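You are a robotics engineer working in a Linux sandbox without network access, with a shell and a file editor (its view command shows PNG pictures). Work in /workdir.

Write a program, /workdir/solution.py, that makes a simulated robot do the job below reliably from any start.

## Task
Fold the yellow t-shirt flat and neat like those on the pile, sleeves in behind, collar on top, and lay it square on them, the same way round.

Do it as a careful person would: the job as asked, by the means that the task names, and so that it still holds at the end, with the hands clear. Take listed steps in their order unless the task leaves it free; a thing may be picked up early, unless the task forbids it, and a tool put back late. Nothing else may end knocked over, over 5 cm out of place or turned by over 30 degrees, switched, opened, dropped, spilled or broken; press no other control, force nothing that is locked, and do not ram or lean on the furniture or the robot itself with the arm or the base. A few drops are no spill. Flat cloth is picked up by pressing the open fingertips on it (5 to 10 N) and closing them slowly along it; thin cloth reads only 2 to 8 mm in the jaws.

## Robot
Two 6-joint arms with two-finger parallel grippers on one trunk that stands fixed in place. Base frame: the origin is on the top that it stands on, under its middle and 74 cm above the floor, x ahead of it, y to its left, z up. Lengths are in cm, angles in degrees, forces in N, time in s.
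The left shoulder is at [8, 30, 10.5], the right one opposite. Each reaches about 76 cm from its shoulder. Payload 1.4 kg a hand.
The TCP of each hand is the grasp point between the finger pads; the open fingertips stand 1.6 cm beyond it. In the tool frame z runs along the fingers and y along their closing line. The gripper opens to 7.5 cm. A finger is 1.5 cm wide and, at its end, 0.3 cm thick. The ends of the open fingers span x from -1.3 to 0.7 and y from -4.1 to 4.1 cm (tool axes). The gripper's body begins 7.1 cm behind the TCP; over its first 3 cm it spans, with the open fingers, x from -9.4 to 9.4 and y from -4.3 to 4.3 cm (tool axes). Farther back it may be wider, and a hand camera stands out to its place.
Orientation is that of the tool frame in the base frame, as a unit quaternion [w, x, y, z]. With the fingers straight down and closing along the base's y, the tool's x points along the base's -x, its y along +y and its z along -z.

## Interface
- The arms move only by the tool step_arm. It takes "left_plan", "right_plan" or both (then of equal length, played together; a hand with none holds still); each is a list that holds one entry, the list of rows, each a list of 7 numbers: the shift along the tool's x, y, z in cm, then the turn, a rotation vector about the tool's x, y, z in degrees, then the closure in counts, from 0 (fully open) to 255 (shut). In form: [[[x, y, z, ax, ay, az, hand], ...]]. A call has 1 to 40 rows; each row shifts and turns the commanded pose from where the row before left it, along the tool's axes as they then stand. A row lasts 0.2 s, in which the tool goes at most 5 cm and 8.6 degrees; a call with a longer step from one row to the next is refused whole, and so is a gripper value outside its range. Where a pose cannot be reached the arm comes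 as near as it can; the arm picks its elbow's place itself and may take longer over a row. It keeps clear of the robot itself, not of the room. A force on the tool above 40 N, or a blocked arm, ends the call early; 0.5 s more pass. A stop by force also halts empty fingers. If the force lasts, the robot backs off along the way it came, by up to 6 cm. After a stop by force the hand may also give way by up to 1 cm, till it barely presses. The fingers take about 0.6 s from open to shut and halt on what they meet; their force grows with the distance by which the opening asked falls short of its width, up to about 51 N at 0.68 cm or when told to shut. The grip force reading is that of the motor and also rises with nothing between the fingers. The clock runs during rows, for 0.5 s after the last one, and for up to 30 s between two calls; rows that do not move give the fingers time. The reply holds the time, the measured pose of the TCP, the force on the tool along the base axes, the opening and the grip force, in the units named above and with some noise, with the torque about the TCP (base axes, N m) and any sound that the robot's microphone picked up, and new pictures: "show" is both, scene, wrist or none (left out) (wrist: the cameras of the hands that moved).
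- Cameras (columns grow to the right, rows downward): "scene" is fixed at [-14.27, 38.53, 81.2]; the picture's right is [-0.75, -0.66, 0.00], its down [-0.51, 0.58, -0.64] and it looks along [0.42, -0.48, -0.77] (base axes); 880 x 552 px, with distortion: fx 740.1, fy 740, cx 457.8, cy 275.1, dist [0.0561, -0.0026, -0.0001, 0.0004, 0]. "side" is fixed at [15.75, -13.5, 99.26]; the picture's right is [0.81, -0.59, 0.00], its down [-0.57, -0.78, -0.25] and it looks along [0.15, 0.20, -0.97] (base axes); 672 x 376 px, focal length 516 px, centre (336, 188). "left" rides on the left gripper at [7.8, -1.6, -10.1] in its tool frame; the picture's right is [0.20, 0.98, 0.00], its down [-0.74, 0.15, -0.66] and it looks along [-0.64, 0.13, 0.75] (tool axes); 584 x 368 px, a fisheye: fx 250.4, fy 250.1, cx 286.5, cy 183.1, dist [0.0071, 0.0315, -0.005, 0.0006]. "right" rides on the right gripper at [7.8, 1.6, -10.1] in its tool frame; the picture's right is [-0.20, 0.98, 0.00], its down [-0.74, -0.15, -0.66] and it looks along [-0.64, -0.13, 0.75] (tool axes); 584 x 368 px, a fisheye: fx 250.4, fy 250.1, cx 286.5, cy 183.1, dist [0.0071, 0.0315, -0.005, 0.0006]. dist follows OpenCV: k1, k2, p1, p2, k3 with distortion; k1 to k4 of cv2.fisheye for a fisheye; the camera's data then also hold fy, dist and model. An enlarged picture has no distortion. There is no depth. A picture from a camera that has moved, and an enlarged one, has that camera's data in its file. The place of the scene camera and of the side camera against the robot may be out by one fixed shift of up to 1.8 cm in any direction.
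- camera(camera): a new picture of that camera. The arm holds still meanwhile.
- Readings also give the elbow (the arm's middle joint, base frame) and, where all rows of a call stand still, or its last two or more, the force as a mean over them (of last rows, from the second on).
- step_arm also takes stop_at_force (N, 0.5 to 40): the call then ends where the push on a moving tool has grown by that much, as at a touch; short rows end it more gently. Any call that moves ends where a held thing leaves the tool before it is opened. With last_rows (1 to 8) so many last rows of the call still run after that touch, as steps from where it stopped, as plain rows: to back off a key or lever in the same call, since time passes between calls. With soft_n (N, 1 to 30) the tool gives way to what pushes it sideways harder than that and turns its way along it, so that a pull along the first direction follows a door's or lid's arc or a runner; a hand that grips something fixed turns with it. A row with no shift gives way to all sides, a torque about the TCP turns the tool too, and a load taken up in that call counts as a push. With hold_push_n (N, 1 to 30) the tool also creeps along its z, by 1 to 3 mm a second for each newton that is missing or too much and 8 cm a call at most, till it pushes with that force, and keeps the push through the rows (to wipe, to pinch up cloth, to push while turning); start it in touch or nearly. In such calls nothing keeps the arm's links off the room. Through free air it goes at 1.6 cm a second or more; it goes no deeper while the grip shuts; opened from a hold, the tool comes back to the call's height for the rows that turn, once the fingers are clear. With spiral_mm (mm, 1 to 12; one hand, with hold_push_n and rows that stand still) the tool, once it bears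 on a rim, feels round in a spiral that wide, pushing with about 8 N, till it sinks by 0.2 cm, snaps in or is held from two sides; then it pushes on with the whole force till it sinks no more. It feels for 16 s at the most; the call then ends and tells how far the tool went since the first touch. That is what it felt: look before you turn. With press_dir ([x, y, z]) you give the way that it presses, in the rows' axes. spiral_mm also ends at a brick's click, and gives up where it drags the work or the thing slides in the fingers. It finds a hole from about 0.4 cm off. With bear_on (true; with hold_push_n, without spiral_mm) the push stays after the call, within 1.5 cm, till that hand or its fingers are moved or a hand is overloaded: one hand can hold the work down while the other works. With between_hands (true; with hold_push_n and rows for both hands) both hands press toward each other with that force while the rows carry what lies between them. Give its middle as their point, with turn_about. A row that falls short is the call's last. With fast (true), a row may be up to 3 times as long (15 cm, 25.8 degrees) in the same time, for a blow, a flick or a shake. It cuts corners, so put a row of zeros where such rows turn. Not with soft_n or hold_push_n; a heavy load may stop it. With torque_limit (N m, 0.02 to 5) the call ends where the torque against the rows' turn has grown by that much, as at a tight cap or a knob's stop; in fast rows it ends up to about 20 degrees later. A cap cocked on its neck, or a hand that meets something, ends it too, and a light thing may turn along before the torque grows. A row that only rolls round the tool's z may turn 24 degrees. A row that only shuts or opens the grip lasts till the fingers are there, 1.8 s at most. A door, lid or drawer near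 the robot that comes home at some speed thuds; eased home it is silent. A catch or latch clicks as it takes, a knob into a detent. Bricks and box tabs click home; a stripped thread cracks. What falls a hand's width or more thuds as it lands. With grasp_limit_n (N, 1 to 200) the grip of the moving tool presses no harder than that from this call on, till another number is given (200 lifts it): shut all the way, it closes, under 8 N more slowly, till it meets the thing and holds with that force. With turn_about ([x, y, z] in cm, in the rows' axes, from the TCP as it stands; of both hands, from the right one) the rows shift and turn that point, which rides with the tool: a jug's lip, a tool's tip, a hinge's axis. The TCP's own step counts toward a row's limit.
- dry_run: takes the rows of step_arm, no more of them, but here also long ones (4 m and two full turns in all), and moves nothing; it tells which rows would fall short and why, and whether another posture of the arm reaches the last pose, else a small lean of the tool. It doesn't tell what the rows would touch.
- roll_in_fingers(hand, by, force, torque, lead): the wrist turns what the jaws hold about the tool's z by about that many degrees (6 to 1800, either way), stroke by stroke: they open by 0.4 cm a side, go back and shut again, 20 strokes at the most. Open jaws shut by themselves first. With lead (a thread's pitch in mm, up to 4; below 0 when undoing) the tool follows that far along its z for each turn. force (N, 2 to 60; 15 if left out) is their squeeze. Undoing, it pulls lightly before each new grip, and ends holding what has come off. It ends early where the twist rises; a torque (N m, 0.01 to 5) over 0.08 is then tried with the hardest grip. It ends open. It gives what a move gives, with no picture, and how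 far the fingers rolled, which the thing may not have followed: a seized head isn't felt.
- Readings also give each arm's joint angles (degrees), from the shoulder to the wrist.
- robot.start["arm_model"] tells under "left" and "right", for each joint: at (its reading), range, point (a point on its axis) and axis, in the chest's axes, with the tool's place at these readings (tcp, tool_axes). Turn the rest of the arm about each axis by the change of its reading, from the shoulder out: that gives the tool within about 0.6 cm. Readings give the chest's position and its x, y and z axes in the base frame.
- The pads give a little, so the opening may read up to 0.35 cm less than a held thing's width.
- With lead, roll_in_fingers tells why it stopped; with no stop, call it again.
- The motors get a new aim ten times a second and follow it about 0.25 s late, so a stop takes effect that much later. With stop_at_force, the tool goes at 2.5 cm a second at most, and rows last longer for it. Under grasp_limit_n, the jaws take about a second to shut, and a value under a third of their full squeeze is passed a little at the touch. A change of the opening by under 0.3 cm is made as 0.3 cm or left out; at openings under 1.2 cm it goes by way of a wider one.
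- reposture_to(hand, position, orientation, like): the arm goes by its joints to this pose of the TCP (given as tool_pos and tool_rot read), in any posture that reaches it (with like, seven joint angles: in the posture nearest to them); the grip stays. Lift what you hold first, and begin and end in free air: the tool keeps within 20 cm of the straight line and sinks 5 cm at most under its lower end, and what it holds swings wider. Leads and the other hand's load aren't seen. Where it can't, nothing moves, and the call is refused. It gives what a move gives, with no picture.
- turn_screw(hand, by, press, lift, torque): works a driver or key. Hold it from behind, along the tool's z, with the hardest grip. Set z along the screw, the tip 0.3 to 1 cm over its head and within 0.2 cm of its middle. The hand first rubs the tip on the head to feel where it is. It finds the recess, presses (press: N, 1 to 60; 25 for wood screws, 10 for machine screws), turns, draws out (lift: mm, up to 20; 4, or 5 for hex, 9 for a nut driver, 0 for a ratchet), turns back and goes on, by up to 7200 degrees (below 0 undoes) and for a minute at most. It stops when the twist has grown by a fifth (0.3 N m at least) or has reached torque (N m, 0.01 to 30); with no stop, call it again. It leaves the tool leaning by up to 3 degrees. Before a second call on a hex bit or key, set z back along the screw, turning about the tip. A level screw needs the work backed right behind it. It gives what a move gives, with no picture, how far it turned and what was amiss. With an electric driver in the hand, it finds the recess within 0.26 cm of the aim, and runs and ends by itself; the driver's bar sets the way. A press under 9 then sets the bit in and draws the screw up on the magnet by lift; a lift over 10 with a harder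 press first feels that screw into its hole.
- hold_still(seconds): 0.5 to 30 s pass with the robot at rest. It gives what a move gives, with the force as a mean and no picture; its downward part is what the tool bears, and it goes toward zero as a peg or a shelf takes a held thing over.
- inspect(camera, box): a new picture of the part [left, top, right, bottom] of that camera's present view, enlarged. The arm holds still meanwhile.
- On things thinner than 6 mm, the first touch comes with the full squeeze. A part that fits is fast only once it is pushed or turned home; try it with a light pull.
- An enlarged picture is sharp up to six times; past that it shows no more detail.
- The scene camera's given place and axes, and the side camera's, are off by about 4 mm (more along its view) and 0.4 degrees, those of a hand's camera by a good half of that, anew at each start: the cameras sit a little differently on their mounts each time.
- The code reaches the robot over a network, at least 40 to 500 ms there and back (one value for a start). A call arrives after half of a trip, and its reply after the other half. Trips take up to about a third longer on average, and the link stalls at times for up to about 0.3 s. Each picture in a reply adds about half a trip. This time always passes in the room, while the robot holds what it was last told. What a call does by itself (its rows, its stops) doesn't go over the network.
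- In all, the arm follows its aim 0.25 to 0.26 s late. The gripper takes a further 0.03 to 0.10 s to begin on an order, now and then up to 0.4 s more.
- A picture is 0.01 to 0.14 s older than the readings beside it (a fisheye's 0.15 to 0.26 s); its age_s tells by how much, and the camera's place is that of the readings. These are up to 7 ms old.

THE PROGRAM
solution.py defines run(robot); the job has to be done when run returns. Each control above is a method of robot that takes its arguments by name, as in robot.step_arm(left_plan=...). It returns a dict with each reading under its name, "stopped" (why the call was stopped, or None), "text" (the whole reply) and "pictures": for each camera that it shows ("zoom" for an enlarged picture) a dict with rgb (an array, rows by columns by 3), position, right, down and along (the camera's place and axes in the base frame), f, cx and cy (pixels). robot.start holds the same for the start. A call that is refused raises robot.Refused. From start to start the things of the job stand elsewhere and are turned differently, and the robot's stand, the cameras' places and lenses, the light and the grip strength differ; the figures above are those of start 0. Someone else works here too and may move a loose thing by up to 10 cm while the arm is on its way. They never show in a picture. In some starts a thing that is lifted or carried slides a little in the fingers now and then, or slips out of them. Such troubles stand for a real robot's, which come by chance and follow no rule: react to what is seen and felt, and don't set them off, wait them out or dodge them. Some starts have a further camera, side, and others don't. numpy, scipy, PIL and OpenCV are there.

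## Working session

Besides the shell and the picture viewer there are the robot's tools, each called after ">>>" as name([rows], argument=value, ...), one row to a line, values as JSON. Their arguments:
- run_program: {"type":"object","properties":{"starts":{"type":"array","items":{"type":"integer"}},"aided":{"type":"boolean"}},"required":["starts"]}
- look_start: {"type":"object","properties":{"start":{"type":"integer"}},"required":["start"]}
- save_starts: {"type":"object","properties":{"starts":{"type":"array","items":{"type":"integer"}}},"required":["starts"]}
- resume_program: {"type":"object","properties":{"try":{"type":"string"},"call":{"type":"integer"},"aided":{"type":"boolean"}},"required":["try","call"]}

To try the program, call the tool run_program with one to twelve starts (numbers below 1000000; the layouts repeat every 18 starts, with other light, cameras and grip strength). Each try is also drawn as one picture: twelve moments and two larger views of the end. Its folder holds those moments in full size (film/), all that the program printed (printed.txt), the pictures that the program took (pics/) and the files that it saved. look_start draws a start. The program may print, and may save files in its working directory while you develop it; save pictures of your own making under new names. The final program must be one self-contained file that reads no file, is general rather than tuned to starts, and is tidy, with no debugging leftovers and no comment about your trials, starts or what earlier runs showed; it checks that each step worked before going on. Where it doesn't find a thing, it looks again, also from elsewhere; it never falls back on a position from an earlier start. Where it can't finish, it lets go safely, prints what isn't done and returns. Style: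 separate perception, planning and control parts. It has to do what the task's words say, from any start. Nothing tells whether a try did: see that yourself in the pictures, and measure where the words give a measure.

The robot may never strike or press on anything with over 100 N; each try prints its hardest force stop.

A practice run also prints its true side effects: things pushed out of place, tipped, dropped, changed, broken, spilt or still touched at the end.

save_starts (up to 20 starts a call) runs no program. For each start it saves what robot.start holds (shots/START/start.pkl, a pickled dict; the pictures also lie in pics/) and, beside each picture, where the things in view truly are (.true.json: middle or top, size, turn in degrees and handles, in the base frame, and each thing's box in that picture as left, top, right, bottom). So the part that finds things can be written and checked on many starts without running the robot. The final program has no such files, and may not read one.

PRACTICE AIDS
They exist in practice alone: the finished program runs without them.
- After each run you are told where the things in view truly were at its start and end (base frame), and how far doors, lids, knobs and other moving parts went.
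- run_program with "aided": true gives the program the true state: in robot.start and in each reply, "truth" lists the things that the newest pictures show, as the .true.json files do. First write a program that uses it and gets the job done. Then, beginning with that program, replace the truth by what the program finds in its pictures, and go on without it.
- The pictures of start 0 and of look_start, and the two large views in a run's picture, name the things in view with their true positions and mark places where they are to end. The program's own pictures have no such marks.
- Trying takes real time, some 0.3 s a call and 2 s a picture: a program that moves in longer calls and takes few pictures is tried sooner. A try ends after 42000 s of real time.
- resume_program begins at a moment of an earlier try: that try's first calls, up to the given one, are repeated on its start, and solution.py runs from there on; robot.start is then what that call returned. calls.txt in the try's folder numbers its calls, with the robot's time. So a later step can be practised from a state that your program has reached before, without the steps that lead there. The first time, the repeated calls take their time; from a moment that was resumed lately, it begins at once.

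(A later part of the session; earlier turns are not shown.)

```bash
cd /workdir && cat src/d_control.py
```

```text
# ======================================================================================
# Control
# ======================================================================================

ROW_SECONDS = 0.2
BOTH_LAYERS = 0.265  # The least opening of a hand that has pinched up front and back of the shirt.


class Interrupted(Exception):
    """A motion ended early or a grip failed; the step has to be planned anew."""


class FellShort(Interrupted):
    """An arm could not follow its rows all the way."""


class Unfinished(Exception):
    """The job cannot be finished."""


class Arms:
    """Turns legs into rows for step_arm and keeps track of what was commanded."""

    def __init__(self, robot):
        self.robot, self.reading = robot, robot.start
        chest = np.array(robot.start["chest position"])
        self.chains = {hand: Chain(hand, robot.start["arm_model"][hand], chest) for hand in HANDS}
        self.sent, self.aim, self.astray, self.reach = {}, {}, set(), np.inf
        for hand in HANDS:
            self._adopt(hand)

    def rot(self, hand):
        return matrix_of(self.reading[hand + "_tool_rot"])

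    def tip(self, hand):
        return self.reading[hand + "_tool_pos"] + self.rot(hand) @ TIP_IN_TOOL

    def width(self, hand):
        return self.reading[hand + "_width"]

    def holds(self, hand):
        return self.aim[hand].gap == 0 and 0.08 < self.width(hand) < 3.5

    def balls(self):
        return np.concatenate([np.c_[chain.balls(self.tip(hand), self.rot(hand)), chain.radii]
                               for hand, chain in self.chains.items()])

    def _adopt(self, hand):
        """Takes the measured pose as the commanded one, much as the robot does after a stop."""
        self.sent[hand] = np.array(self.reading[hand + "_tool_pos"]), self.rot(hand)
        self.aim[hand] = aim_at(self.chains[hand], self.tip(hand), self.rot(hand), self.width(hand) if self.width(hand) > 2.5 else 0.0)

    def realign(self, hand):
        """In free air: makes the robot's command for a hand that was stopped the same again as the one kept here."""
        pos, rot = self.sent[hand]
        try:
            self.reading = self.robot.reposture_to(hand=hand, position=pos.tolist(), like=list(self.reading[hand + "_joint angles"]),
                                                   orientation=np.roll(Rotation.from_matrix(rot).as_quat(), 1).tolist())
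            self.astray.discard(hand)
            log("NOTE realigned", hand, self.tip(hand) - self.aim[hand].pos)  # dev
        except self.robot.Refused:
            self._adopt(hand)

    def _between(self, hand, leg, shares):
        return between(self.chains[hand], self.aim[hand].vector(), leg.aims.get(hand, self.aim[hand]).vector(), shares, leg.swing)

    def _row(self, hand, aim, rot):
        pos, before = self.sent[hand]
        spin = Rotation.from_matrix(before.T @ rot).as_rotvec(degrees=True)
        spin *= min(1.0, 25.0 / max(length(spin), 1e-9))
        rot = before @ Rotation.from_rotvec(spin, degrees=True).as_matrix()
        self.sent[hand] = aim[:3] - rot @ TIP_IN_TOOL, rot
        shift = before.T @ (self.sent[hand][0] - pos)
        return [round(float(v), 4) for v in (*shift, *spin)] + [int(np.clip(round(255 * (1 - aim[6] / FULL_GAP)), 0, 255))]

    def _rows(self, leg, hands):
        probe = np.linspace(0, 1, 17)
        rows_needed = np.full(len(probe) - 1, leg.seconds / ROW_SECONDS / (len(probe) - 1))
        for hand in hands:
            aims = self._between(hand, leg, probe)
            rots = Rotation.from_matrix(orient(self.chains[hand], aims)[0])
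            spin = np.degrees((rots[:-1].inv() * rots[1:]).magnitude()) / 20
            travel = length(np.diff(aims[:, :3], axis=0)) / (leg.speed * ROW_SECONDS)
            rows_needed = np.maximum(rows_needed, np.maximum(spin, travel))
        total = np.r_[0, np.cumsum(rows_needed)]
        shares = np.interp(np.linspace(0, total[-1], int(np.ceil(total[-1] - 1e-6)) + 1)[1:], total, probe)
        rows = {}
        for hand in hands:
            chain, aims = self.chains[hand], self._between(hand, leg, shares)
            rots = orient(chain, aims)[0]
            foremost = np.nan_to_num(chain.balls(aims[:, :3], rots)[..., 0] + chain.radii).max(1)
            if foremost.max() > self.reach + 0.5: log("NOTE held back", foremost.max() - self.reach - 0.5)  # dev
            aims[:, 0] -= np.maximum(foremost - self.reach - 0.5, 0)
            rows[hand] = [self._row(hand, aim, rot) for aim, rot in zip(aims, rots)]
            self.aim[hand] = leg.aims.get(hand, self.aim[hand])
        return rows

    def move(self, *legs):
        hands = [hand for hand in HANDS if any(hand in leg.aims for leg in legs)]
        parts = [self._rows(leg, hands) for leg in legs]
        rows = {hand: [row for part in parts for row in part[hand]] for hand in hands}
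        for first in range(0, len(rows[hands[0]]), 40):
            plans = {hand + "_plan": [rows[hand][first:first + 40]] for hand in hands}
            steps = np.array(list(plans.values()))
            fast = bool(length(steps[..., :3]).max() > 4.95 or length(steps[..., 3:6]).max() > 8.5)
            t0, s0 = time.time(), self.reading["time"]  # dev
            try:
                self.reading = self.robot.step_arm(fast=fast, **plans)
            except self.robot.Refused as refusal:
                self.reading = {**self.reading, "stopped": f"refused: {refusal}"}
            log(f"t={self.reading['time']} rows {steps.shape[2]} sim {self.reading['time']-s0:.1f} real {time.time()-t0:.0f}", self.reading["stopped"] or "", *[l for l in self.reading["text"].split("\n") if not l.startswith(("left_", "right_", "chest", "time")) and "joints allow" not in l])  # dev
            for h in hands: log("   ", h, "aim", self.aim[h].vector(), "err", self.tip(h) - self.aim[h].pos, "w", self.width(h), "F", self.reading[h + "_wrist_force"])  # dev
            log_truth(self.reading)  # dev
            stop = self.reading["stopped"]
            if stop or "out of reach" in self.reading["text"]:
                self.astray.update(hands)
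                for hand in hands:
                    self._adopt(hand)
                raise Interrupted(stop) if stop and "near the robot's body" not in stop else FellShort("a pose was out of reach")


class Eyes:
    """Takes pictures. Plan views come from the fixed cameras, the steepest first."""

    def __init__(self, robot, arms):
        self.robot, self.arms = robot, arms
        views = {name: View(picture) for name, picture in robot.start["pictures"].items() if name not in HANDS}
        self.shifts = {name: camera_shift(views[name]) for name in sorted(views, key=lambda name: views[name].axes[2, 2])}
        self.on_hands = {hand: self.view(hand).moved(arms.tip(hand), arms.rot(hand).T, 0.0) for hand in HANDS}

    def view(self, camera):
        reply = self.robot.camera(camera=camera)
        log_truth(reply); log_picture(camera, reply)  # dev
        view = View(reply["pictures"][camera], self.shifts.get(camera, 0.0))
        if camera in HANDS:
            view.block(self.arms.tip(camera) + (SHUT_FINGERS - TIP_IN_TOOL) @ self.arms.rot(camera).T)
        return view

    def plan(self, z):
        return PlanView([self.view(camera) for camera in self.shifts], self.arms.balls(), z)


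class Moves:
    """The motions that the job is made of."""

    def __init__(self, arms, eyes, postures):
        self.arms, self.eyes, self.postures = arms, eyes, postures
        self.released = []

    def _releasing(self, hands, drift=(0.0, 0.0)):
        """Legs that open the hands and raise them, drifting off the cloth and, if they are close together, apart."""
        line = (self.arms.aim["left"].pos - self.arms.aim["right"].pos)[:2]
        apart = 0.6 * unit(line) * (length(line) < 22)

        def shifted(times, up):
            return {hand: aim.to(aim.pos + times * at_height(drift + SIDE[hand] * apart, 0.6) + up * UP, gap=max(aim.gap, 3.5))
                    for hand, aim in self.arms.aim.items() if hand in hands}

        return [Leg(shifted(1, 0), seconds=0.4), Leg(shifted(2, 1)), Leg(self.postures.near(shifted(2, 6)), 30)]

    def travel(self, aims, before=(), after=()):
        """Takes the empty hands through free air to the aims, with other legs before and after; tries again where they fall short."""
        for _ in range(3):
            starts = dict(self.arms.aim)
            for leg in before:
                starts.update(leg.aims)
            try:
                return self.arms.move(*before, *self.postures.route(starts, aims), *after)
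            except FellShort:
                before = self._releasing(aims)
        raise Interrupted("a hand does not get where it should")

    def rest(self, hands=HANDS, before=(), place=(31.0, 42.0, 14.0)):
        """Takes the hands aside, out of the cameras' way."""
        aims = {hand: Aim(np.array(place) * [1, SIDE[hand], 1], SIDE[hand] * -10.0, gap=4.5) for hand in hands}
        if before or any(length(self.arms.aim[hand].vector() - aims[hand].vector()) > 0 for hand in hands):
            self.travel(aims, before)
        for hand in hands:
            if hand in self.arms.astray or length(self.arms.tip(hand) - aims[hand].pos) > 2.2:
                self.arms.realign(hand)

    def look_from(self, aims):
        (hand,) = aims
        self.travel(aims, after=[Leg(aims, seconds=0.4)])
        return self.eyes.view(hand)

    def _check_grip(self, hands):
        if not all(self.arms.holds(hand) for hand in hands):
            raise Interrupted("a hand holds no cloth")

    def _track(self, frame, outline, part, shift):
        """The shirt's frame as it lies now, judged by a part of its rim that should have moved by about this shift."""
        plan = self.eyes.plan(outline.z)
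        if on_grid(grown(plan.seen, -1.5), outline.rim[part] + shift).sum() * RIM_STEP < 25:
            log("NOTE blind")  # dev
            return Frame(frame.origin + shift, frame.angle)
        now = find_shirt(plan, self.postures.site.table)
        found = now and follow(frame, outline, part, now, shift)
        keep(plan, now, text="track " + (f"{found.origin - frame.origin} {found.angle - frame.angle:.1f} for {shift}" if found else "lost"))  # dev
        if not found:
            raise Interrupted("the shirt has been moved")
        return found

    def _approach(self, aims, clear):
        """Brings the open hands just above the aims."""
        high = {hand: aim.raised(clear) for hand, aim in aims.items()}
        self.travel(self.postures.splayed(high)[1] if len(high) == 2 else high,
                    after=[Leg({hand: aim.raised(2.5) for hand, aim in aims.items()}, 25)])

    def _pinch(self, aims, clear=7.0):
        """Presses the open fingertips on the cloth, closes them along it and lifts it a little."""
        self._approach(aims, clear)
        down = {hand: self.postures.pressing(hand, aim) for hand, aim in aims.items()}
        shut = {hand: aim.to(gap=0.0) for hand, aim in down.items()}
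        try:
            self.arms.move(Leg(down, seconds=0.8), Leg(down), Leg(shut), Leg(shut),
                           Leg({hand: aim.raised(3.0, gap=0.0) for hand, aim in aims.items()}, seconds=0.4))
        except Interrupted as stop:
            for hand in aims:
                if hand in str(stop) and "force" in str(stop):
                    self.postures.ease[hand] = min(self.postures.ease[hand] + 0.4, 0.8)
            raise
        self._check_grip(aims)

    def _let_go(self, hands, drift=(0.0, 0.0)):
        self.released = [self.arms.aim[hand].pos[:2] for hand in hands]
        self.rest(hands, self._releasing(hands, drift))

    def drag_out(self, aims):
        """Lets the shirt hang from one hand and lays it down at full length."""
        self._pinch(aims, 12.0)
        (hand,) = aims
        side, chain, site = SIDE[hand], self.arms.chains[hand], self.postures.site

        def at(y, z):
            place = np.array([site.centre[0] - 3, y, z])
            return {hand: Aim(place, chain.bearing(place))}

        start, end = np.clip([-side * 19, side * 23], site.lane[0] + 2, site.lane[1] - 2)
        self.arms.move(Leg(at(0.5 * aims[hand].pos[1], 35)), Leg(at(start, 57)), Leg(at(start, 50)), Leg(at(start, 57)),
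                       Leg(at(end - side * 8, 18), 35), Leg(at(end, 3), 35))
        self._check_grip(aims)
        self._let_go(aims)

    def _stretch(self, aims, taut):
        """Takes the shirt in both hands, lifts it and, unless it lay taut between them, moves them apart until it pulls.

        Returns a function that gives the aims of the hands, so far apart, at any x and z."""
        self._pinch(aims)
        if taut and min(map(self.arms.width, HANDS)) < BOTH_LAYERS:
            raise Interrupted("a hand holds only one layer")
        line = aims["left"].pos - aims["right"].pos
        turn = wrapped(90 - angle_of(line))
        yaws = {hand: aim.yaw + turn for hand, aim in aims.items()}
        swing = at_height(turned(line[:2], 0.2 * turn) - line[:2], 0.0) / 2
        lifted = {hand: aim.to(aim.pos + 12 * UP + SIDE[hand] * (swing - unit(line)), gap=0.0) for hand, aim in aims.items()}
        span, spare = length(line) - 2, -3.0 if taut else 3.0
        legs = [Leg(self.postures.near(lifted)), Leg(self.postures.abreast(span, spare, yaws, 33, 41))]
        while True:
            span += 5
            self.arms.move(*legs, Leg(self.postures.abreast(span, spare, yaws, 33, 41)))
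            self._check_grip(HANDS)
            reached, legs = self.arms.tip("left")[1] - self.arms.tip("right")[1], []
            if span - reached > 3 or span > 54:
                return partial(self.postures.abreast, reached - 0.3 * (span - reached), spare, yaws)
            if taut:
                return partial(self.postures.abreast, span, spare, yaws)

    def spread(self, aims, taut=False):
        """Shakes the shirt out between both hands and draws it over the table's edge toward the robot."""
        hands_at, site = self._stretch(aims, taut), self.postures.site
        out = min(site.front + 7.5, site.reach - 2.5)
        path = 2 * [(33, 33, 45), (33, 42, 45)] + [(out, 38, 35), (out, 31, 25), (out - 22, 15, 30), (19, 4, 25), (15, 1.5, 15)]
        self.arms.move(*(Leg(hands_at(x, z), speed) for x, z, speed in path))
        self._check_grip(HANDS)
        self._let_go(HANDS, (-0.8, 0.0))

    def flip(self, flip, outline, frame):
        """Takes an edge of the shirt in both hands and lays it over."""
        self._pinch(flip.aims)
        *arc, opened, beyond = flip.course(self.postures, self._track(frame, outline, flip.still, flip.drag()))[1]
        self.arms.move(*(Leg(stop, 13) for stop in arc))
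        self._check_grip(HANDS)
        self.rest(before=[Leg(opened, 10, 0.4), Leg(beyond, 10), Leg(self.postures.near({hand: aim.raised(7.0) for hand, aim in beyond.items()}), 30)])

    def shove(self, starts, ends):
        """Slides the shirt along by pressing the open fingertips of one or both hands on it."""
< truncated lines 289-347 >
...arms.aim, high), Leg(aims, 30))
                    self._let_go(held)
                return
            except Interrupted:
                continue


class Job:
    """The steps of the job. Each looks first, acts only if the shirt lies as it should, and returns the next step."""

    MOST_STEPS = 140
    MOST_WEAR = 15  # Spreading shifts the shirt's front and back against each other, until it hangs from one hand again.

    def __init__(self, robot):
        self.arms = Arms(robot)
        self.eyes = Eyes(robot, self.arms)
        self.edges = find_table(self.eyes.plan(0.0))
        self.postures = Postures(self.arms.chains, Site(self.edges))
        self.moves = Moves(self.arms, self.eyes, self.postures)
        self.rng = np.random.default_rng(0)
        self.pile = self.lookout = self.correction = self.direction = self.packet = self.turnover = None
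        self.trim = np.zeros(3)  # Shift and turn, in the pile's frame, against the errors of earlier lays.
        self.steps_left = self.MOST_STEPS
        self.repeats = self.misses = self.stalls = self.wear = self.restarts = self.fetches = 0

    def work(self):
        step = self.survey
        step = first_step(self) or step  # dev
        while step:
            if self.steps_left == 0:
                raise Unfinished("the shirt did not come to lie neatly on the pile")
            self.steps_left -= 1
            log("STEP", step.__name__, self.arms.reading["time"]); check_cap(self, step)  # dev
            try:
                following, self.misses = step(), 0
            except Interrupted:
                log("TROUBLE", sys.exc_info()[1])  # dev
                self.moves.put_down()
                following, self.misses = step, self.misses + 1
            step, self.repeats = following, self.repeats + 1 if following == step else 0

    def _note_pile(self, frame):
        self.pile = Slab(frame.origin, frame.angle)
        self.postures.site = Site(self.edges, self.pile)
        self.arms.reach = self.postures.site.reach

    def _sight_pile(self, guess):
        """Looks for the pile with the hands' cameras, first at a rough placing of it, till one has it in full view."""
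        sweep = [Frame(self.arms.chains[hand].foot + 17 * heading(SIDE[hand] * bearing), SIDE[hand] * bearing)
                 for bearing in (55, 15, 100, -30) for hand in HANDS]
        tries = 0
        while guess or sweep:
            guess = guess or sweep.pop(0)
            self.lookout = self.postures.lookout(self.eyes.on_hands, Slab(guess.origin, guess.angle))
            view = self.moves.look_from(self.lookout)
            plan = PlanView([view], [], PILE_RIM_HEIGHT)
            found = find_pile(plan)
            if found: keep_pile(plan, found)  # dev
            if found and found.fit.mean() > 0.4 and on_grid(plan.seen, found.place(FOLDED.points)).mean() > 0.95 - 0.1 * tries:
                return view, found
            guess, tries = (found, tries + 1) if tries < 3 else (None, 0)
        raise Unfinished("the pile was not found")

    def _locate_pile(self, guess):
        """Notes where the pile lies for the fingers, and how the view of it from the lookout has to be corrected."""
        view, found = self._sight_pile(guess)
        self._note_pile(found)
        for _ in range(2):
            guess = self.pile
            plan = PlanView([self.moves.look_from(self.postures.close_look(guess, PILE_RIM_HEIGHT))], [], PILE_RIM_HEIGHT)
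            self._note_pile(relocate(guess, pile_outline(plan)) or guess)
            keep_pile(plan, self.pile)  # dev
            if length(self.pile.middle() - guess.middle()) < 2:
                break
        self.correction = camera_error(view, self.pile)
        log("NOTE correction", self.correction)  # dev
        self.moves.rest()

    def _find_shirt(self, z):
        """The shirt's outline. Where the fixed cameras show too little of it, the hands' cameras look too."""
        site, plan = self.postures.site, self.eyes.plan(z)
        outline = find_shirt(plan, site.table)
        places = [self.pile.middle(), site.centre, site.centre + [-5, 35], site.centre - [5, 35]]
        while places and (outline is None or outline.sure.mean() < 0.6):
            if outline:
                places.sort(key=lambda place: length(outline.rim[~outline.sure] - place).mean())
            plan.add(self.moves.look_from(self.postures.lookout(self.eyes.on_hands, self.pile.moved(places.pop(0), 90.0))), [])
            self.moves.rest()
            outline = find_shirt(plan, site.table)
        if outline is None or outline.sure.sum() < 20:
            raise Unfinished("the yellow shirt was not found on the table")
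        self.plan = plan  # dev
        return outline

    def _sight_packet(self, guess):
        """The packet, located in the same way as the pile, if it lies near this guess; else None."""
        for _ in range(2):
            plan = PlanView([self.moves.look_from(self.postures.close_look(guess, PACKET_RIM_HEIGHT))], [], PACKET_RIM_HEIGHT)
            found = relocate(guess, find_shirt(plan, guess.outside(GRID) < 10))
            keep(plan, find_shirt(plan, guess.outside(GRID) < 10), slab=found, text="close", also=guess, box=around(np.clip(guess.middle(), (-1, -66), (46, 66)))); local_truth()  # dev
            if found is None or length(found.middle() - guess.middle()) < 3:
                break
            guess = found
        return found

    def _passes(self, flaw):
        """Whether to go on with work of this flaw. The demand eases with each new beginning, and ends when no other is possible."""
        log("NOTE flaw", round(float(flaw), 2))  # dev
        return flaw <= (1 + 0.15 * self.restarts if self.steps_left > 14 else 3)

    def _begin_anew(self):
        self.restarts, self.wear = self.restarts + 1, np.inf
        self.moves.rest()
        return self.open_up

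    def _drag_out(self, aims):
        self.moves.drag_out(aims)
        self.stalls = self.wear = 0

    def _shove(self, stages, staying=None):
        """Slides the shirt on the table by the hands' aims before and after, if there are any. Tells whether that was done."""
        if not stages or self.repeats > 5:
            return False
        self.moves.shove(*({hand: self.postures.pressing(hand, aim) for hand, aim in aims.items()} for aims in stages))
        self.direction += np.mean([end.yaw - stages[0][hand].yaw for hand, end in stages[1].items()])
        if staying not in stages[0]:
            self.moves.rest(list(stages[0]))
        return True

    def survey(self):
        """Finds the table's edges and the pile."""
        self.moves.rest()
        self.edges = find_table(self.eyes.plan(0.0))
        self._locate_pile(find_pile(self.eyes.plan(PILE_RIM_HEIGHT))
                          or find_pile(PlanView([self.eyes.view(hand) for hand in HANDS], [], PILE_RIM_HEIGHT)))
        log("site", self.postures.site.front, self.postures.site.lane, self.pile)  # dev
        return self.open_up

    def open_up(self):
        """One move toward a shirt that lies open. The last one lays it face down, with its near side folded onto its back."""
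        outline = self._find_shirt(0.4)
        site, match, depth = self.postures.site, recognise(outline), min(3.0 + self.misses, 5.0)
        note = f" {match and round(match.score)} A{area_of(outline.mask):.0f} P{area_of(outline.printed):.0f} w{self.wear} t{self.arms.reading['time']:.0f}"  # dev
        line = open_fold_line(outline, match, site) if match and self.misses < 3 and self.wear < self.MOST_WEAR + 4 else None
        aims = line is not None and self.postures.share(line_grasps(line, depth))
        if aims:
            keep(self.plan, outline, match, line_grasps(line, depth), "fold" + note)  # dev
            across = (aims["left"].pos - aims["right"].pos)[:2]
            flap_ahead = (line[0] - match.place(OPEN.middle)) @ turned(across, -90) > 0
            self.moves.spread(aims, taut=True)
            self.direction, self.stalls, self.wear = 90.0 * np.sign(across @ heading(match.angle)), 0, self.wear + 2
            return self.fold_far_side if flap_ahead and print_area(outline, match) > 2.5 else self.open_up
        self.stalls, choices = self.stalls + 1 if match else 0, []
        if self.wear >= self.MOST_WEAR:
            self.moves.released = []
        if match:
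            pick = sleeve_grasps if self.wear >= self.MOST_WEAR else side_grasps if self.stalls % 3 else shoulder_grasps
            choices = pick(outline, match, site, depth)
        tag = pick.__name__[:-7] if choices else "corner"  # dev
        choices += corner_grasps(outline, site, self.moves.released, depth, self.rng)
        possible = list(itertools.islice(filter(None, map(self.postures.share, choices)), max(self.misses, 1)))
        aims = possible[-1] if possible else plan_fetch(self.postures, outline, self.pile)
        if not aims:
            raise Unfinished("the yellow shirt lies out of reach")
        keep(self.plan, outline, match, [Grasp(a.pos[:2], a.yaw + 90, a.gap) for a in aims.values()], tag + note)  # dev
        if len(aims) == 2:
            self.moves.spread(aims)
            self.wear += 3 if match else 1
        else:
            self._drag_out(aims)
        return self.open_up

    def fold_far_side(self):
        """Folds the far side and sleeve onto the shirt's back, which leaves a strip."""
        outline = self._find_shirt(0.4)
        match = recognise(outline)
        keep(self.plan, outline, match, text="first")  # dev
        if not match or abs(wrapped(match.angle - self.direction)) > 30 or print_area(outline, match) > 2.5:
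            return self.open_up
        if not self._passes(near_side_flaw(outline, match, self.postures.site)):
            return self.open_up
        goal = place_for_side_flip(match, self.postures.site)
        log("NOTE tip", match.place(np.array(SLEEVE_TIP) * [1, far_side(match)]), match.angle, goal)  # dev
        if goal:
            return self.fold_far_side if self._shove(plan_slide(self.postures, match, goal, 6.0)) else self.open_up
        flip = self.misses < 3 and self._passes(far_side_flaw(match)) and plan_side_flip(self.postures, outline, match)
        if not flip:
            return self.open_up
        self.moves.flip(flip, outline, match)
        return self.fold_hem

    def fold_hem(self):
        """Folds the strip's hem onto its shoulders, which leaves a packet."""
        outline = self._find_shirt(1.0)
        strip = fit_slab(outline, self.direction)
        keep(self.plan, outline, slab=strip, text="strip")  # dev
        if self.misses > 3 or not self._passes(strip.flaw(SHIRT_LENGTH, self.postures.site.fold_shift())):
            return self._begin_anew()
        flip = plan_hem_flip(self.postures, outline, strip)
        if flip:
            self.moves.flip(flip, outline, strip)
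            return self.check_packet
        goal = place_for_hem_flip(self.postures, outline, strip)
        return self.fold_hem if self._shove(goal and plan_slide(self.postures, strip, goal, 4.0)) else self._begin_anew()

    def check_packet(self):
        """Checks the packet's shape, and looks at the pile again, since it may have been moved."""
        self.moves.rest()
        outline = self._find_shirt(PACKET_RIM_HEIGHT)
        self.packet = fit_slab(outline, self.direction)
        keep(self.plan, outline, slab=self.packet, text="packet")  # dev
        if self.pile.outside(self.packet.middle()) < 0:
            return self.check_pile
        if not self._passes(self.packet.flaw(PACKET_LENGTH, self.postures.site.fold_shift())) or print_area(outline, self.packet) > 20:
            return self._begin_anew()
        self._locate_pile(self.pile)
        self.turnover = plan_turnover(self.postures, self.trim[0], self.trim[2])
        if self.turnover is None:
            raise Unfinished("the shirt is folded, but there is no room beside the pile to turn it onto it")
        log("NOTE turnover", (self.turnover.roll, self.turnover.slant, self.turnover.skew, self.turnover.offset))  # dev
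        return self.carry

    def carry(self):
        """Slides the packet beside the pile, turns it face up and lays it on the pile."""
        packet = self.packet if self.repeats == 0 else self.misses < 3 and self._sight_packet(self.packet)
        if not packet:
            return self.check_packet
        berth, self.packet, self.direction = self.turnover.berth(packet), packet, packet.angle
        log("NOTE berth", berth.local(packet.middle()) - [packet.length / 2, 0], wrapped(packet.angle - berth.angle))  # dev
        if self.repeats and berth.distance(packet) < 1.4 + 0.3 * self.repeats:
            self._note_pile(self.moves.turn_over(self.turnover, packet, self.trim[1]))
            return self.check_pile
        self.packet, stages = plan_carry(self.postures, packet, berth)
        return self.carry if self._shove(stages, self.turnover.hand) else self._begin_anew()

    def check_pile(self):
        """Smooths the shirt on the pile, checks that it lies neat and square, and takes it off again if not. None ends the job."""
        view = self.moves.look_from(self.lookout).corrected(self.correction)
        plan = PlanView([view], [], PILE_HEIGHT + PACKET_RIM_HEIGHT)
        outline = find_shirt(plan, self.pile.outside(GRID) < 16, folded=True)
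        if outline is None:
            return self._begin_anew()
        self._note_pile(moved_pile(PlanView([view], [], PILE_RIM_HEIGHT), self.pile) or self.pile)
        laid = fit_slab(outline, self.pile.angle)
        creases = find_creases(plan, outline, laid)
        flaw = laid_flaw(plan, outline, creases, laid, self.pile)
        keep_laid(plan, outline, laid, self.pile); log("NOTE edges", self.pile.edge_errors(outline.rim), "creases", area_of(creases), "flaw", round(flaw, 2)); peek(self.moves, *self.lookout, "laid")  # dev
        strokes = self.pile.distance(laid) < 5 and plan_strokes(self.postures, laid, creases, self.repeats)
        if strokes:
            self.moves.stroke(strokes)
            return self.check_pile
        if flaw <= min(1 + 0.1 * self.fetches, 1.2):
            return None
        aims = self.steps_left > 45 and plan_fetch(self.postures, outline, self.pile)
        if not aims:
            raise Unfinished("the shirt lies on the pile, but not neat and square")
        if self.misses == 0:
            error = np.r_[self.pile.local(laid.middle()) - FOLDED.middle, wrapped(laid.angle - self.pile.angle)]
            self.trim, self.fetches = np.clip(self.trim - 0.5 * error, (-2, -2, -6), (2, 2, 6)), self.fetches + 1
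        check_cap(self, self.open_up, 0)  # dev
        self._drag_out(aims)
        return self.open_up


def run(robot):
    cv2.setNumThreads(1)
    log_truth(robot.start)  # dev
    job = Job(robot)
    try:
        job.work()
    except Unfinished as reason:
        print(f"Not done: {reason}.")
        job.moves.put_down()
```

```bash
cd /workdir && sed -n 1,571p src/c_plan.py | cut -c1-200 | head -300
```

```text
# ======================================================================================
# Planning
# ======================================================================================

REAR_LIMIT = -19.0
PACKET_LENGTH = 22.0  # The shirt is folded to this length; it grows a little as it is turned over.
SCOOP_DEPTH = 5.6
MOST_TURN = 90.0
MOST_CREASES = 11.0


@dataclass(frozen=True)
class Aim:
    """A hand's goal: fingertip place, turn about the vertical, lean of the fingers toward x and y, and opening."""
    pos: np.ndarray
    yaw: float = 0.0
    lean: tuple = (0.0, 0.0)
    gap: float = 0.0

    @staticmethod
    def of(vector):
        return Aim(vector[:3], vector[3], tuple(vector[4:6]), vector[6])

    def vector(self):
        return np.r_[self.pos, self.yaw, self.lean, self.gap]

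    def to(self, pos=None, **changes):
        return replace(self, pos=np.array(self.pos if pos is None else pos, float), **changes)

    def raised(self, by, **changes):
        return self.to(self.pos + by * UP, **changes)

    def carried(self, pivot, place, turn):
        """The shut hand, moved along with a point of the table plane to a new place and turned about it."""
        return Aim(place + at_height(turned(self.pos[:2] - pivot, turn), 0.0), self.yaw + turn, tuple(turned(self.lean, turn)))


@dataclass(frozen=True)
class Leg:
    """A stretch of motion to these aims; with swing it goes round the arms' feet instead of straight."""
    aims: dict
    speed: float = 45.0
    seconds: float = 0.2
    swing: bool = False


@dataclass(frozen=True)
class Grasp:
    """A pinch on the cloth: its middle, the direction of the closing line, and the opening to begin with."""
    point: np.ndarray
    closing: float
    gap: float


def leaning(lean):
    lean = np.radians(lean)
    axis = np.stack([lean[..., 1], -lean[..., 0], 0 * lean[..., 0]], -1)
    return Rotation.from_rotvec(axis.reshape(-1, 3)).as_matrix().reshape(axis.shape + (3,))


def orientation(yaws, leans):
    return leaning(leans) @ Rotation.from_rotvec(yaws[:, None] * UP, degrees=True).as_matrix() @ FINGERS_DOWN


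def orient(chain, aims, tilts=np.arange(0.0, 150.0, 1.5)):
    """Tool orientations for aim vectors, tilted outward as far as the arm's reach demands; the tilt is inf if none will do."""
    rots = leaning(unit(aims[:, :2] - chain.foot)[:, None] * tilts[:, None]) @ orientation(aims[:, 3], aims[:, 4:6])[:, None]
    slack = chain.slack(aims[:, None, :3], rots)
    best, rows = np.argmax(np.minimum(slack, 4.0) - 0.06 * tilts, axis=1), np.arange(len(aims))
    return rots[rows, best], np.where(slack[rows, best] > 1, tilts[best], np.inf)


def aim_at(chain, pos, rot, gap):
    """The aim with this fingertip place and tool orientation."""
    lean = unit(rot[:2, 2]) * np.degrees(np.arccos(np.clip(-rot[2, 2], -1, 1)))
    yaw = angle_of((leaning(lean).T @ rot @ FINGERS_DOWN)[:2, 0])
    return Aim(pos, chain.bearing(pos) + wrapped(yaw - chain.bearing(pos)), tuple(lean), gap)


def between(chain, start, end, shares, swing):
    """Aim vectors at these shares of the way, which runs straight or, with swing, round the arm's foot."""
    aims = start + shares[:, None] * (end - start)
    if swing:
        ends = np.array([start[:2], end[:2]])
        radius = np.interp(shares, (0, 1), length(ends - chain.foot))
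        aims[:, :2] = chain.foot + radius[:, None] * heading(np.interp(shares, (0, 1), chain.bearing(ends)))
    return aims


def nearer_hand(place):
    return "left" if place[1] > 0 else "right"


def off_the_foot(chain, place, radius):
    """The place, moved forward if need be to lie this far from the arm's foot."""
    least = chain.foot[0] + np.sqrt(max(radius ** 2 - (place[1] - chain.foot[1]) ** 2, 0))
    return np.array([least, *place[1:]]) if length(place[:2] - chain.foot) < radius else place


class Site:
    """The table top, the part of it where the fingers can work, and the lane between its side edge and the pile.

    reach is how far ahead the arms may go: out over the front edge, unless the top is so deep that it may end at a wall."""

    def __init__(self, edges, pile=None):
        self.pile, (self.front, right, left) = pile, edges
        x, y = GRID[..., 0], GRID[..., 1]
        self.table = (x < self.front) & (y > right) & (y < left)
        self.taken = pile.outside(GRID) < 3.0 if pile else np.zeros_like(self.table)
        stand = (length(GRID[..., None, :] - POSTS[:, :2]) < POSTS[:, 3] + 6.5).any(-1)
        self.free = grown(self.table & ~stand & ~self.taken, -0.75)
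        others = y[self.taken & (x > PLATE_X[1])]
        self.lane = np.max(np.r_[others[others < 0] + 3, right, -32]), np.min(np.r_[others[others > 0] - 3, left, 32])
        self.reach = self.front + 12 if self.front < 52.4 else self.front - 3
        self.centre = np.array([min(self.front, 48.0) - 16, self.middle(46)])

    def middle(self, span):
        """The y nearest to straight ahead at which something this wide fits into the lane."""
        low, high = self.lane[0] + span / 2, self.lane[1] - span / 2
        return np.clip(0, low, high) if low < high else (low + high) / 2

    def open_side(self):
        """The sign of y, in the pile's frame, on its side toward the middle of the table."""
        return 1 if self.pile.local(self.centre)[1] > 0 else -1

    def fold_shift(self):
        """The y, in a face-down shirt's frame, midway between its side folds. It allows for the collar's sag as the shirt is turned over."""
        return -0.6 * self.open_side()

    def has_room(self, packet):
        """Whether a packet can lie so, clear of pile and stand and with at most its corners beyond the table's edge."""
        rim = packet.place(packet.rim())
        return (self.pile.outside(rim).min() > 0.5 and rim[:, 0].max() < self.front + 4.5 and plate_gap(rim).min() > -0.8
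                and (length(rim[:, None] - POSTS[:, :2]) > POSTS[:, 3] - 1.8).all() and packet.outside(POSTS).min() > 0)


class Postures:
    """Picks turns and leans of the hands that the arms can take without meeting the stand or each other."""

    def __init__(self, chains, site):
        self.chains, self.site = chains, site
        self.ease = dict.fromkeys(HANDS, 0.0)

    def _judge(self, hand, aims, tilts, tight=False):
        """The cost of each aim vector (inf where it cannot be taken) and the arm's balls there; tight spares no room to the robot."""
        chain = self.chains[hand]
        rots, tilt = orient(chain, aims, tilts)
        balls = chain.balls(aims[:, :3], rots, aims[:, 6] if tight else FULL_GAP)
        inside = (balls[..., 0] - chain.radii > REAR_LIMIT) & (balls[..., 0] + chain.radii < self.site.reach)
        ground = 0.5 + (PILE_HEIGHT + 0.5) * on_grid(self.site.taken, np.nan_to_num(balls))
        inside[:, FINGER_BALLS:] &= (balls[..., 2] - chain.radii > ground)[:, FINGER_BALLS:]
        room, roll = chain.clearance(balls), abs(aims[:, 3] - chain.bearing(aims))
        cost = 0.3 * tilt + 6 * np.maximum(4 - room, 0) + 0.5 * np.maximum(roll - 95, 0)
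        return np.where((room > (0.0 if tight else 1.5)) & (roll < 150) & inside.all(-1), cost, np.inf), balls

    def _gap(self, left, right):
        radii = self.chains["left"].radii
        return (length(left[..., :, None, :] - right[..., None, :, :]) - radii - radii[:, None]).min((-2, -1))

    def strains(self, hand, aims, exact=False, tight=False):
        """The cost of each of these aims; with exact, no tilt for the sake of reach is allowed."""
        return self._judge(hand, np.array([aim.vector() for aim in aims]), np.arange(0.0, 1 if exact else 61, 3), tight)[0]

    def strain(self, hand, aims, exact=False):
        return self.strains(hand, aims, exact).max()

    def facing(self, hand, place, yaw):
        """This yaw, give or take full turns, as the wrist takes it at that place."""
        bearing = self.chains[hand].bearing(place)
        return bearing + wrapped(yaw - bearing)

    def pressing(self, hand, aim):
        """The aim, so far under the surface that the soft arm presses on it with a few newtons."""
        return aim.raised(self.ease[hand] - min(0.35 + (length(aim.pos[:2] - self.chains[hand].foot) / 35) ** 2, 2.0))

    def splayed(self, aims, twists=(0,)):
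        """The cost and the aims of two hands, leant toward each other and twisted just so far that their bodies keep clear."""
        line, options = unit(aims["left"].pos - aims["right"].pos)[:2], {}
        lean, twist = grid_of(np.arange(-12, 43, 3), twists).T
        for hand, aim in aims.items():
            rows = np.tile(aim.vector(), (len(lean), 1))
            rows[:, 3:6] += np.c_[twist, -SIDE[hand] * lean[:, None] * line]
            options[hand] = self._shortlist(hand, rows, 0.15 * abs(lean) + 0.003 * lean ** 2 + 0.5 * abs(twist), np.arange(0.0, 50, 3))
        cost, best = self._cheapest(options, 2.5)
        return cost, best or aims

    def _ways(self, hand, start, end):
        """The best few ways by one stop between two aim vectors: their costs, stops, and the arm's balls along them."""
        chain, shares, stops, detours = self.chains[hand], np.arange(1, 7) / 6, [], []
        for travelled, rolled, wider in itertools.product((0.5, 0.15, 0.85), (0.5, 0.0, 1.0), (0, 5, -5, 10, -10)):
            stop = between(chain, start, end, np.array([travelled]), True)[0]
            stop[:2] += wider * unit(stop[:2] - chain.foot)
            stop[2] = max(stop[2], min(max(start[2], end[2]), 13.0))
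            stop[3:6] = start[3:6] + rolled * (end - start)[3:6]
            stops.append(stop)
            detours.append(abs(wider) + 10 * abs(travelled - 0.5) + 10 * abs(rolled - 0.5))
        aims = np.array([[between(chain, start, stop, shares, True), between(chain, stop, end, shares, True)] for stop in stops])
        strain, balls = self._judge(hand, aims.reshape(-1, len(start)), np.arange(0.0, 120, 6))
        cost = np.minimum(strain, 150).reshape(len(stops), -1).sum(1) / 3 + detours
        order = np.argsort(cost)[:14]
        return cost[order], np.array(stops)[order], balls.reshape(len(stops), -1, *balls.shape[1:])[order]

    def route(self, starts, ends):
        """Two legs through free air from the aims of both hands to the new aims of one or both."""
        costs, stops, balls = zip(*(self._ways(hand, starts[hand].vector(), ends.get(hand, starts[hand]).vector()) for hand in HANDS))
        crowding = np.nan_to_num(np.maximum(2.5 - self._gap(balls[0][:, None], balls[1]), 0)).sum(-1)
        picks = np.unravel_index(np.argmin(costs[0][:, None] + costs[1] + 20 * crowding), crowding.shape)
        middle = {hand: Aim.of(rows[i]) for hand, rows, i in zip(HANDS, stops, picks) if hand in ends}
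        return [Leg(middle, 60, swing=True), Leg(ends, 60, swing=True)]

    def _shortlist(self, hand, aims, cost, tilts):
        strain, balls = self._judge(hand, aims, tilts)
        cost = cost + strain
        order = np.argsort(cost)[:min(150, np.isfinite(cost).sum())]
        return aims[order], cost[order], balls[order]

    def _cheapest(self, options, room=2.2):
        """The total cost and the aims of the best options that keep clear of each other; (inf, None) if there are none."""
        if any(len(cost) == 0 for _, cost, _ in options.values()):
            return np.inf, None
        picks = dict.fromkeys(options, 0)
        if len(options) == 2:
            (_, left_cost, left), (_, right_cost, right) = (options[hand] for hand in HANDS)
            best = np.inf
            for i in range(len(left)):
                if left_cost[i] + right_cost[0] >= best:
                    break
                clear = np.flatnonzero(self._gap(left[i], right) > room)
                if len(clear) and left_cost[i] + right_cost[clear[0]] < best:
                    best, picks = left_cost[i] + right_cost[clear[0]], {"left": i, "right": clear[0]}
            if best == np.inf:
                return np.inf, None
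        return (sum(options[hand][1][i] for hand, i in picks.items()),
                {hand: Aim.of(options[hand][0][i]) for hand, i in picks.items()})

    def for_pinch(self, grasps, turn=0.0, twist_cost=1.0):
        """Aims with both fingertips level on the table, leaving the wrists room to turn the cloth afterwards."""
        options = {}
        for hand, grasp in grasps.items():
            twist, lean = grid_of(np.arange(-180, 180, 10), np.arange(-45, 61, 7.5)).T
            yaw = self.facing(hand, grasp.point, grasp.closing - 90 + twist)
            aims = np.tile(Aim(at_height(grasp.point, 0.0), gap=grasp.gap).vector(), (len(yaw), 1))
            aims[:, 3], aims[:, 4:6] = yaw, heading(yaw) * lean[:, None]
            tips = np.array([grasp.point + side * (grasp.gap / 2 + 0.3) * heading(yaw + 90) for side in (1, -1)])
            cost = twist_cost * abs(wrapped(twist, 180)) + 0.3 * abs(lean) + 0.015 * lean ** 2 + sum(60 * ~on_grid(self.site.table, tip) for tip in tips)
            cost = np.where((on_grid(self.site.taken, tips) | (plate_gap(tips) < 2.0)).any(0), np.inf, cost)
            cost = cost + 0.1 * abs(yaw + turn + 20 * SIDE[hand])
            options[hand] = self._shortlist(hand, aims, cost, np.zeros(1))
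        return self._cheapest(options, 5.0)

    def share(self, grasps):
        """Gives one or two grasps to the hands that take them best. Returns their aims, or None."""
        results = []
        for hands in (HANDS, HANDS[::-1]):
            given = dict(zip(hands, grasps))
            turn = wrapped(90 - angle_of(given["left"].point - given["right"].point)) if len(given) == 2 else 0.0
            cost, aims = self.for_pinch(given, turn) if abs(turn) < 115 else (np.inf, None)
            results.append((cost + 0.5 * abs(turn) - 0.3 * sum(SIDE[h] * g.point[1] for h, g in given.items()), aims))
        return min(results, key=lambda result: result[0])[1]

    def near(self, wishes):
        """The free aims nearest to these; a place too near the stand is moved forward."""
        for forward in range(0, 12, 2):
            options = {}
            for hand, wish in wishes.items():
                change = grid_of(np.arange(-135, 136, 15), *2 * [np.arange(-30, 31, 15)])
                aims = np.tile(wish.vector(), (len(change), 1))
                aims[:, :3] = off_the_foot(self.chains[hand], wish.pos, 11.0 if wish.pos[2] < 5 else 14.0) + [forward, 0, 0]
                aims[:, 3:6] += change
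                cost = abs(change[:, 0]) + 1.2 * length(change[:, 1:])
                options[hand] = self._shortlist(hand, aims, cost, np.arange(0.0, 150.0, 6.0))
            aims = self._cheapest(options)[1]
            if aims:
                return aims
        return wishes

    def abreast(self, span, spare, yaws, x, z):
        """Both hands at this x and z, so far apart across the table, and with so much to spare in the lane."""
        middle = self.site.middle(span + spare)
        return self.near({hand: Aim(np.array([x, middle + SIDE[hand] * span / 2, z]), yaws[hand]) for hand in HANDS})

    def lookout(self, cameras, slab):
        """The aim from which the nearer hand's camera (a view in the tool's frame) best shows this slab from above."""
        hand = nearer_hand(slab.middle())
        camera = cameras[hand]
        poses = grid_of(self.chains[hand].bearing(slab.middle()) + np.arange(-105, 106, 15), *2 * [np.arange(-45, 46, 15)])
        rots = orientation(poses[:, 0], poses[:, 1:])
        offsets = grid_of(*2 * [np.arange(-12, 13, 4)])
        tips = at_height(slab.middle() + offsets[:, None], 45.0) - rots @ camera.pos
        rim = at_height(slab.place(FOLDED.middle + 1.4 * (FOLDED.points[::4] - FOLDED.middle)), PILE_HEIGHT + 1)
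        shown = sampled(camera.clear, camera.project((rim - tips[..., None, :]) @ rots).reshape(len(offsets), -1, 2))
        cost = 150 * (1 - shown.reshape(tips.shape[:2] + (-1,)).mean(-1)) + length(offsets)[:, None]
        offset, pose = np.unravel_index(np.argsort(cost, axis=None)[:8000], cost.shape)
        aims = np.c_[tips[offset, pose], poses[pose], np.zeros(len(pose))]
        return self._cheapest({hand: self._shortlist(hand, aims, cost[offset, pose], np.zeros(1))})[1] or self.near({hand: Aim.of(aims[0])})

    def close_look(self, slab, rim_height):
        """An aim low over a folded shirt, where errors of the arm's readings shift its camera and its fingertips alike."""
        hand, side = nearer_hand(self.site.pile.middle()), self.site.open_side()
```

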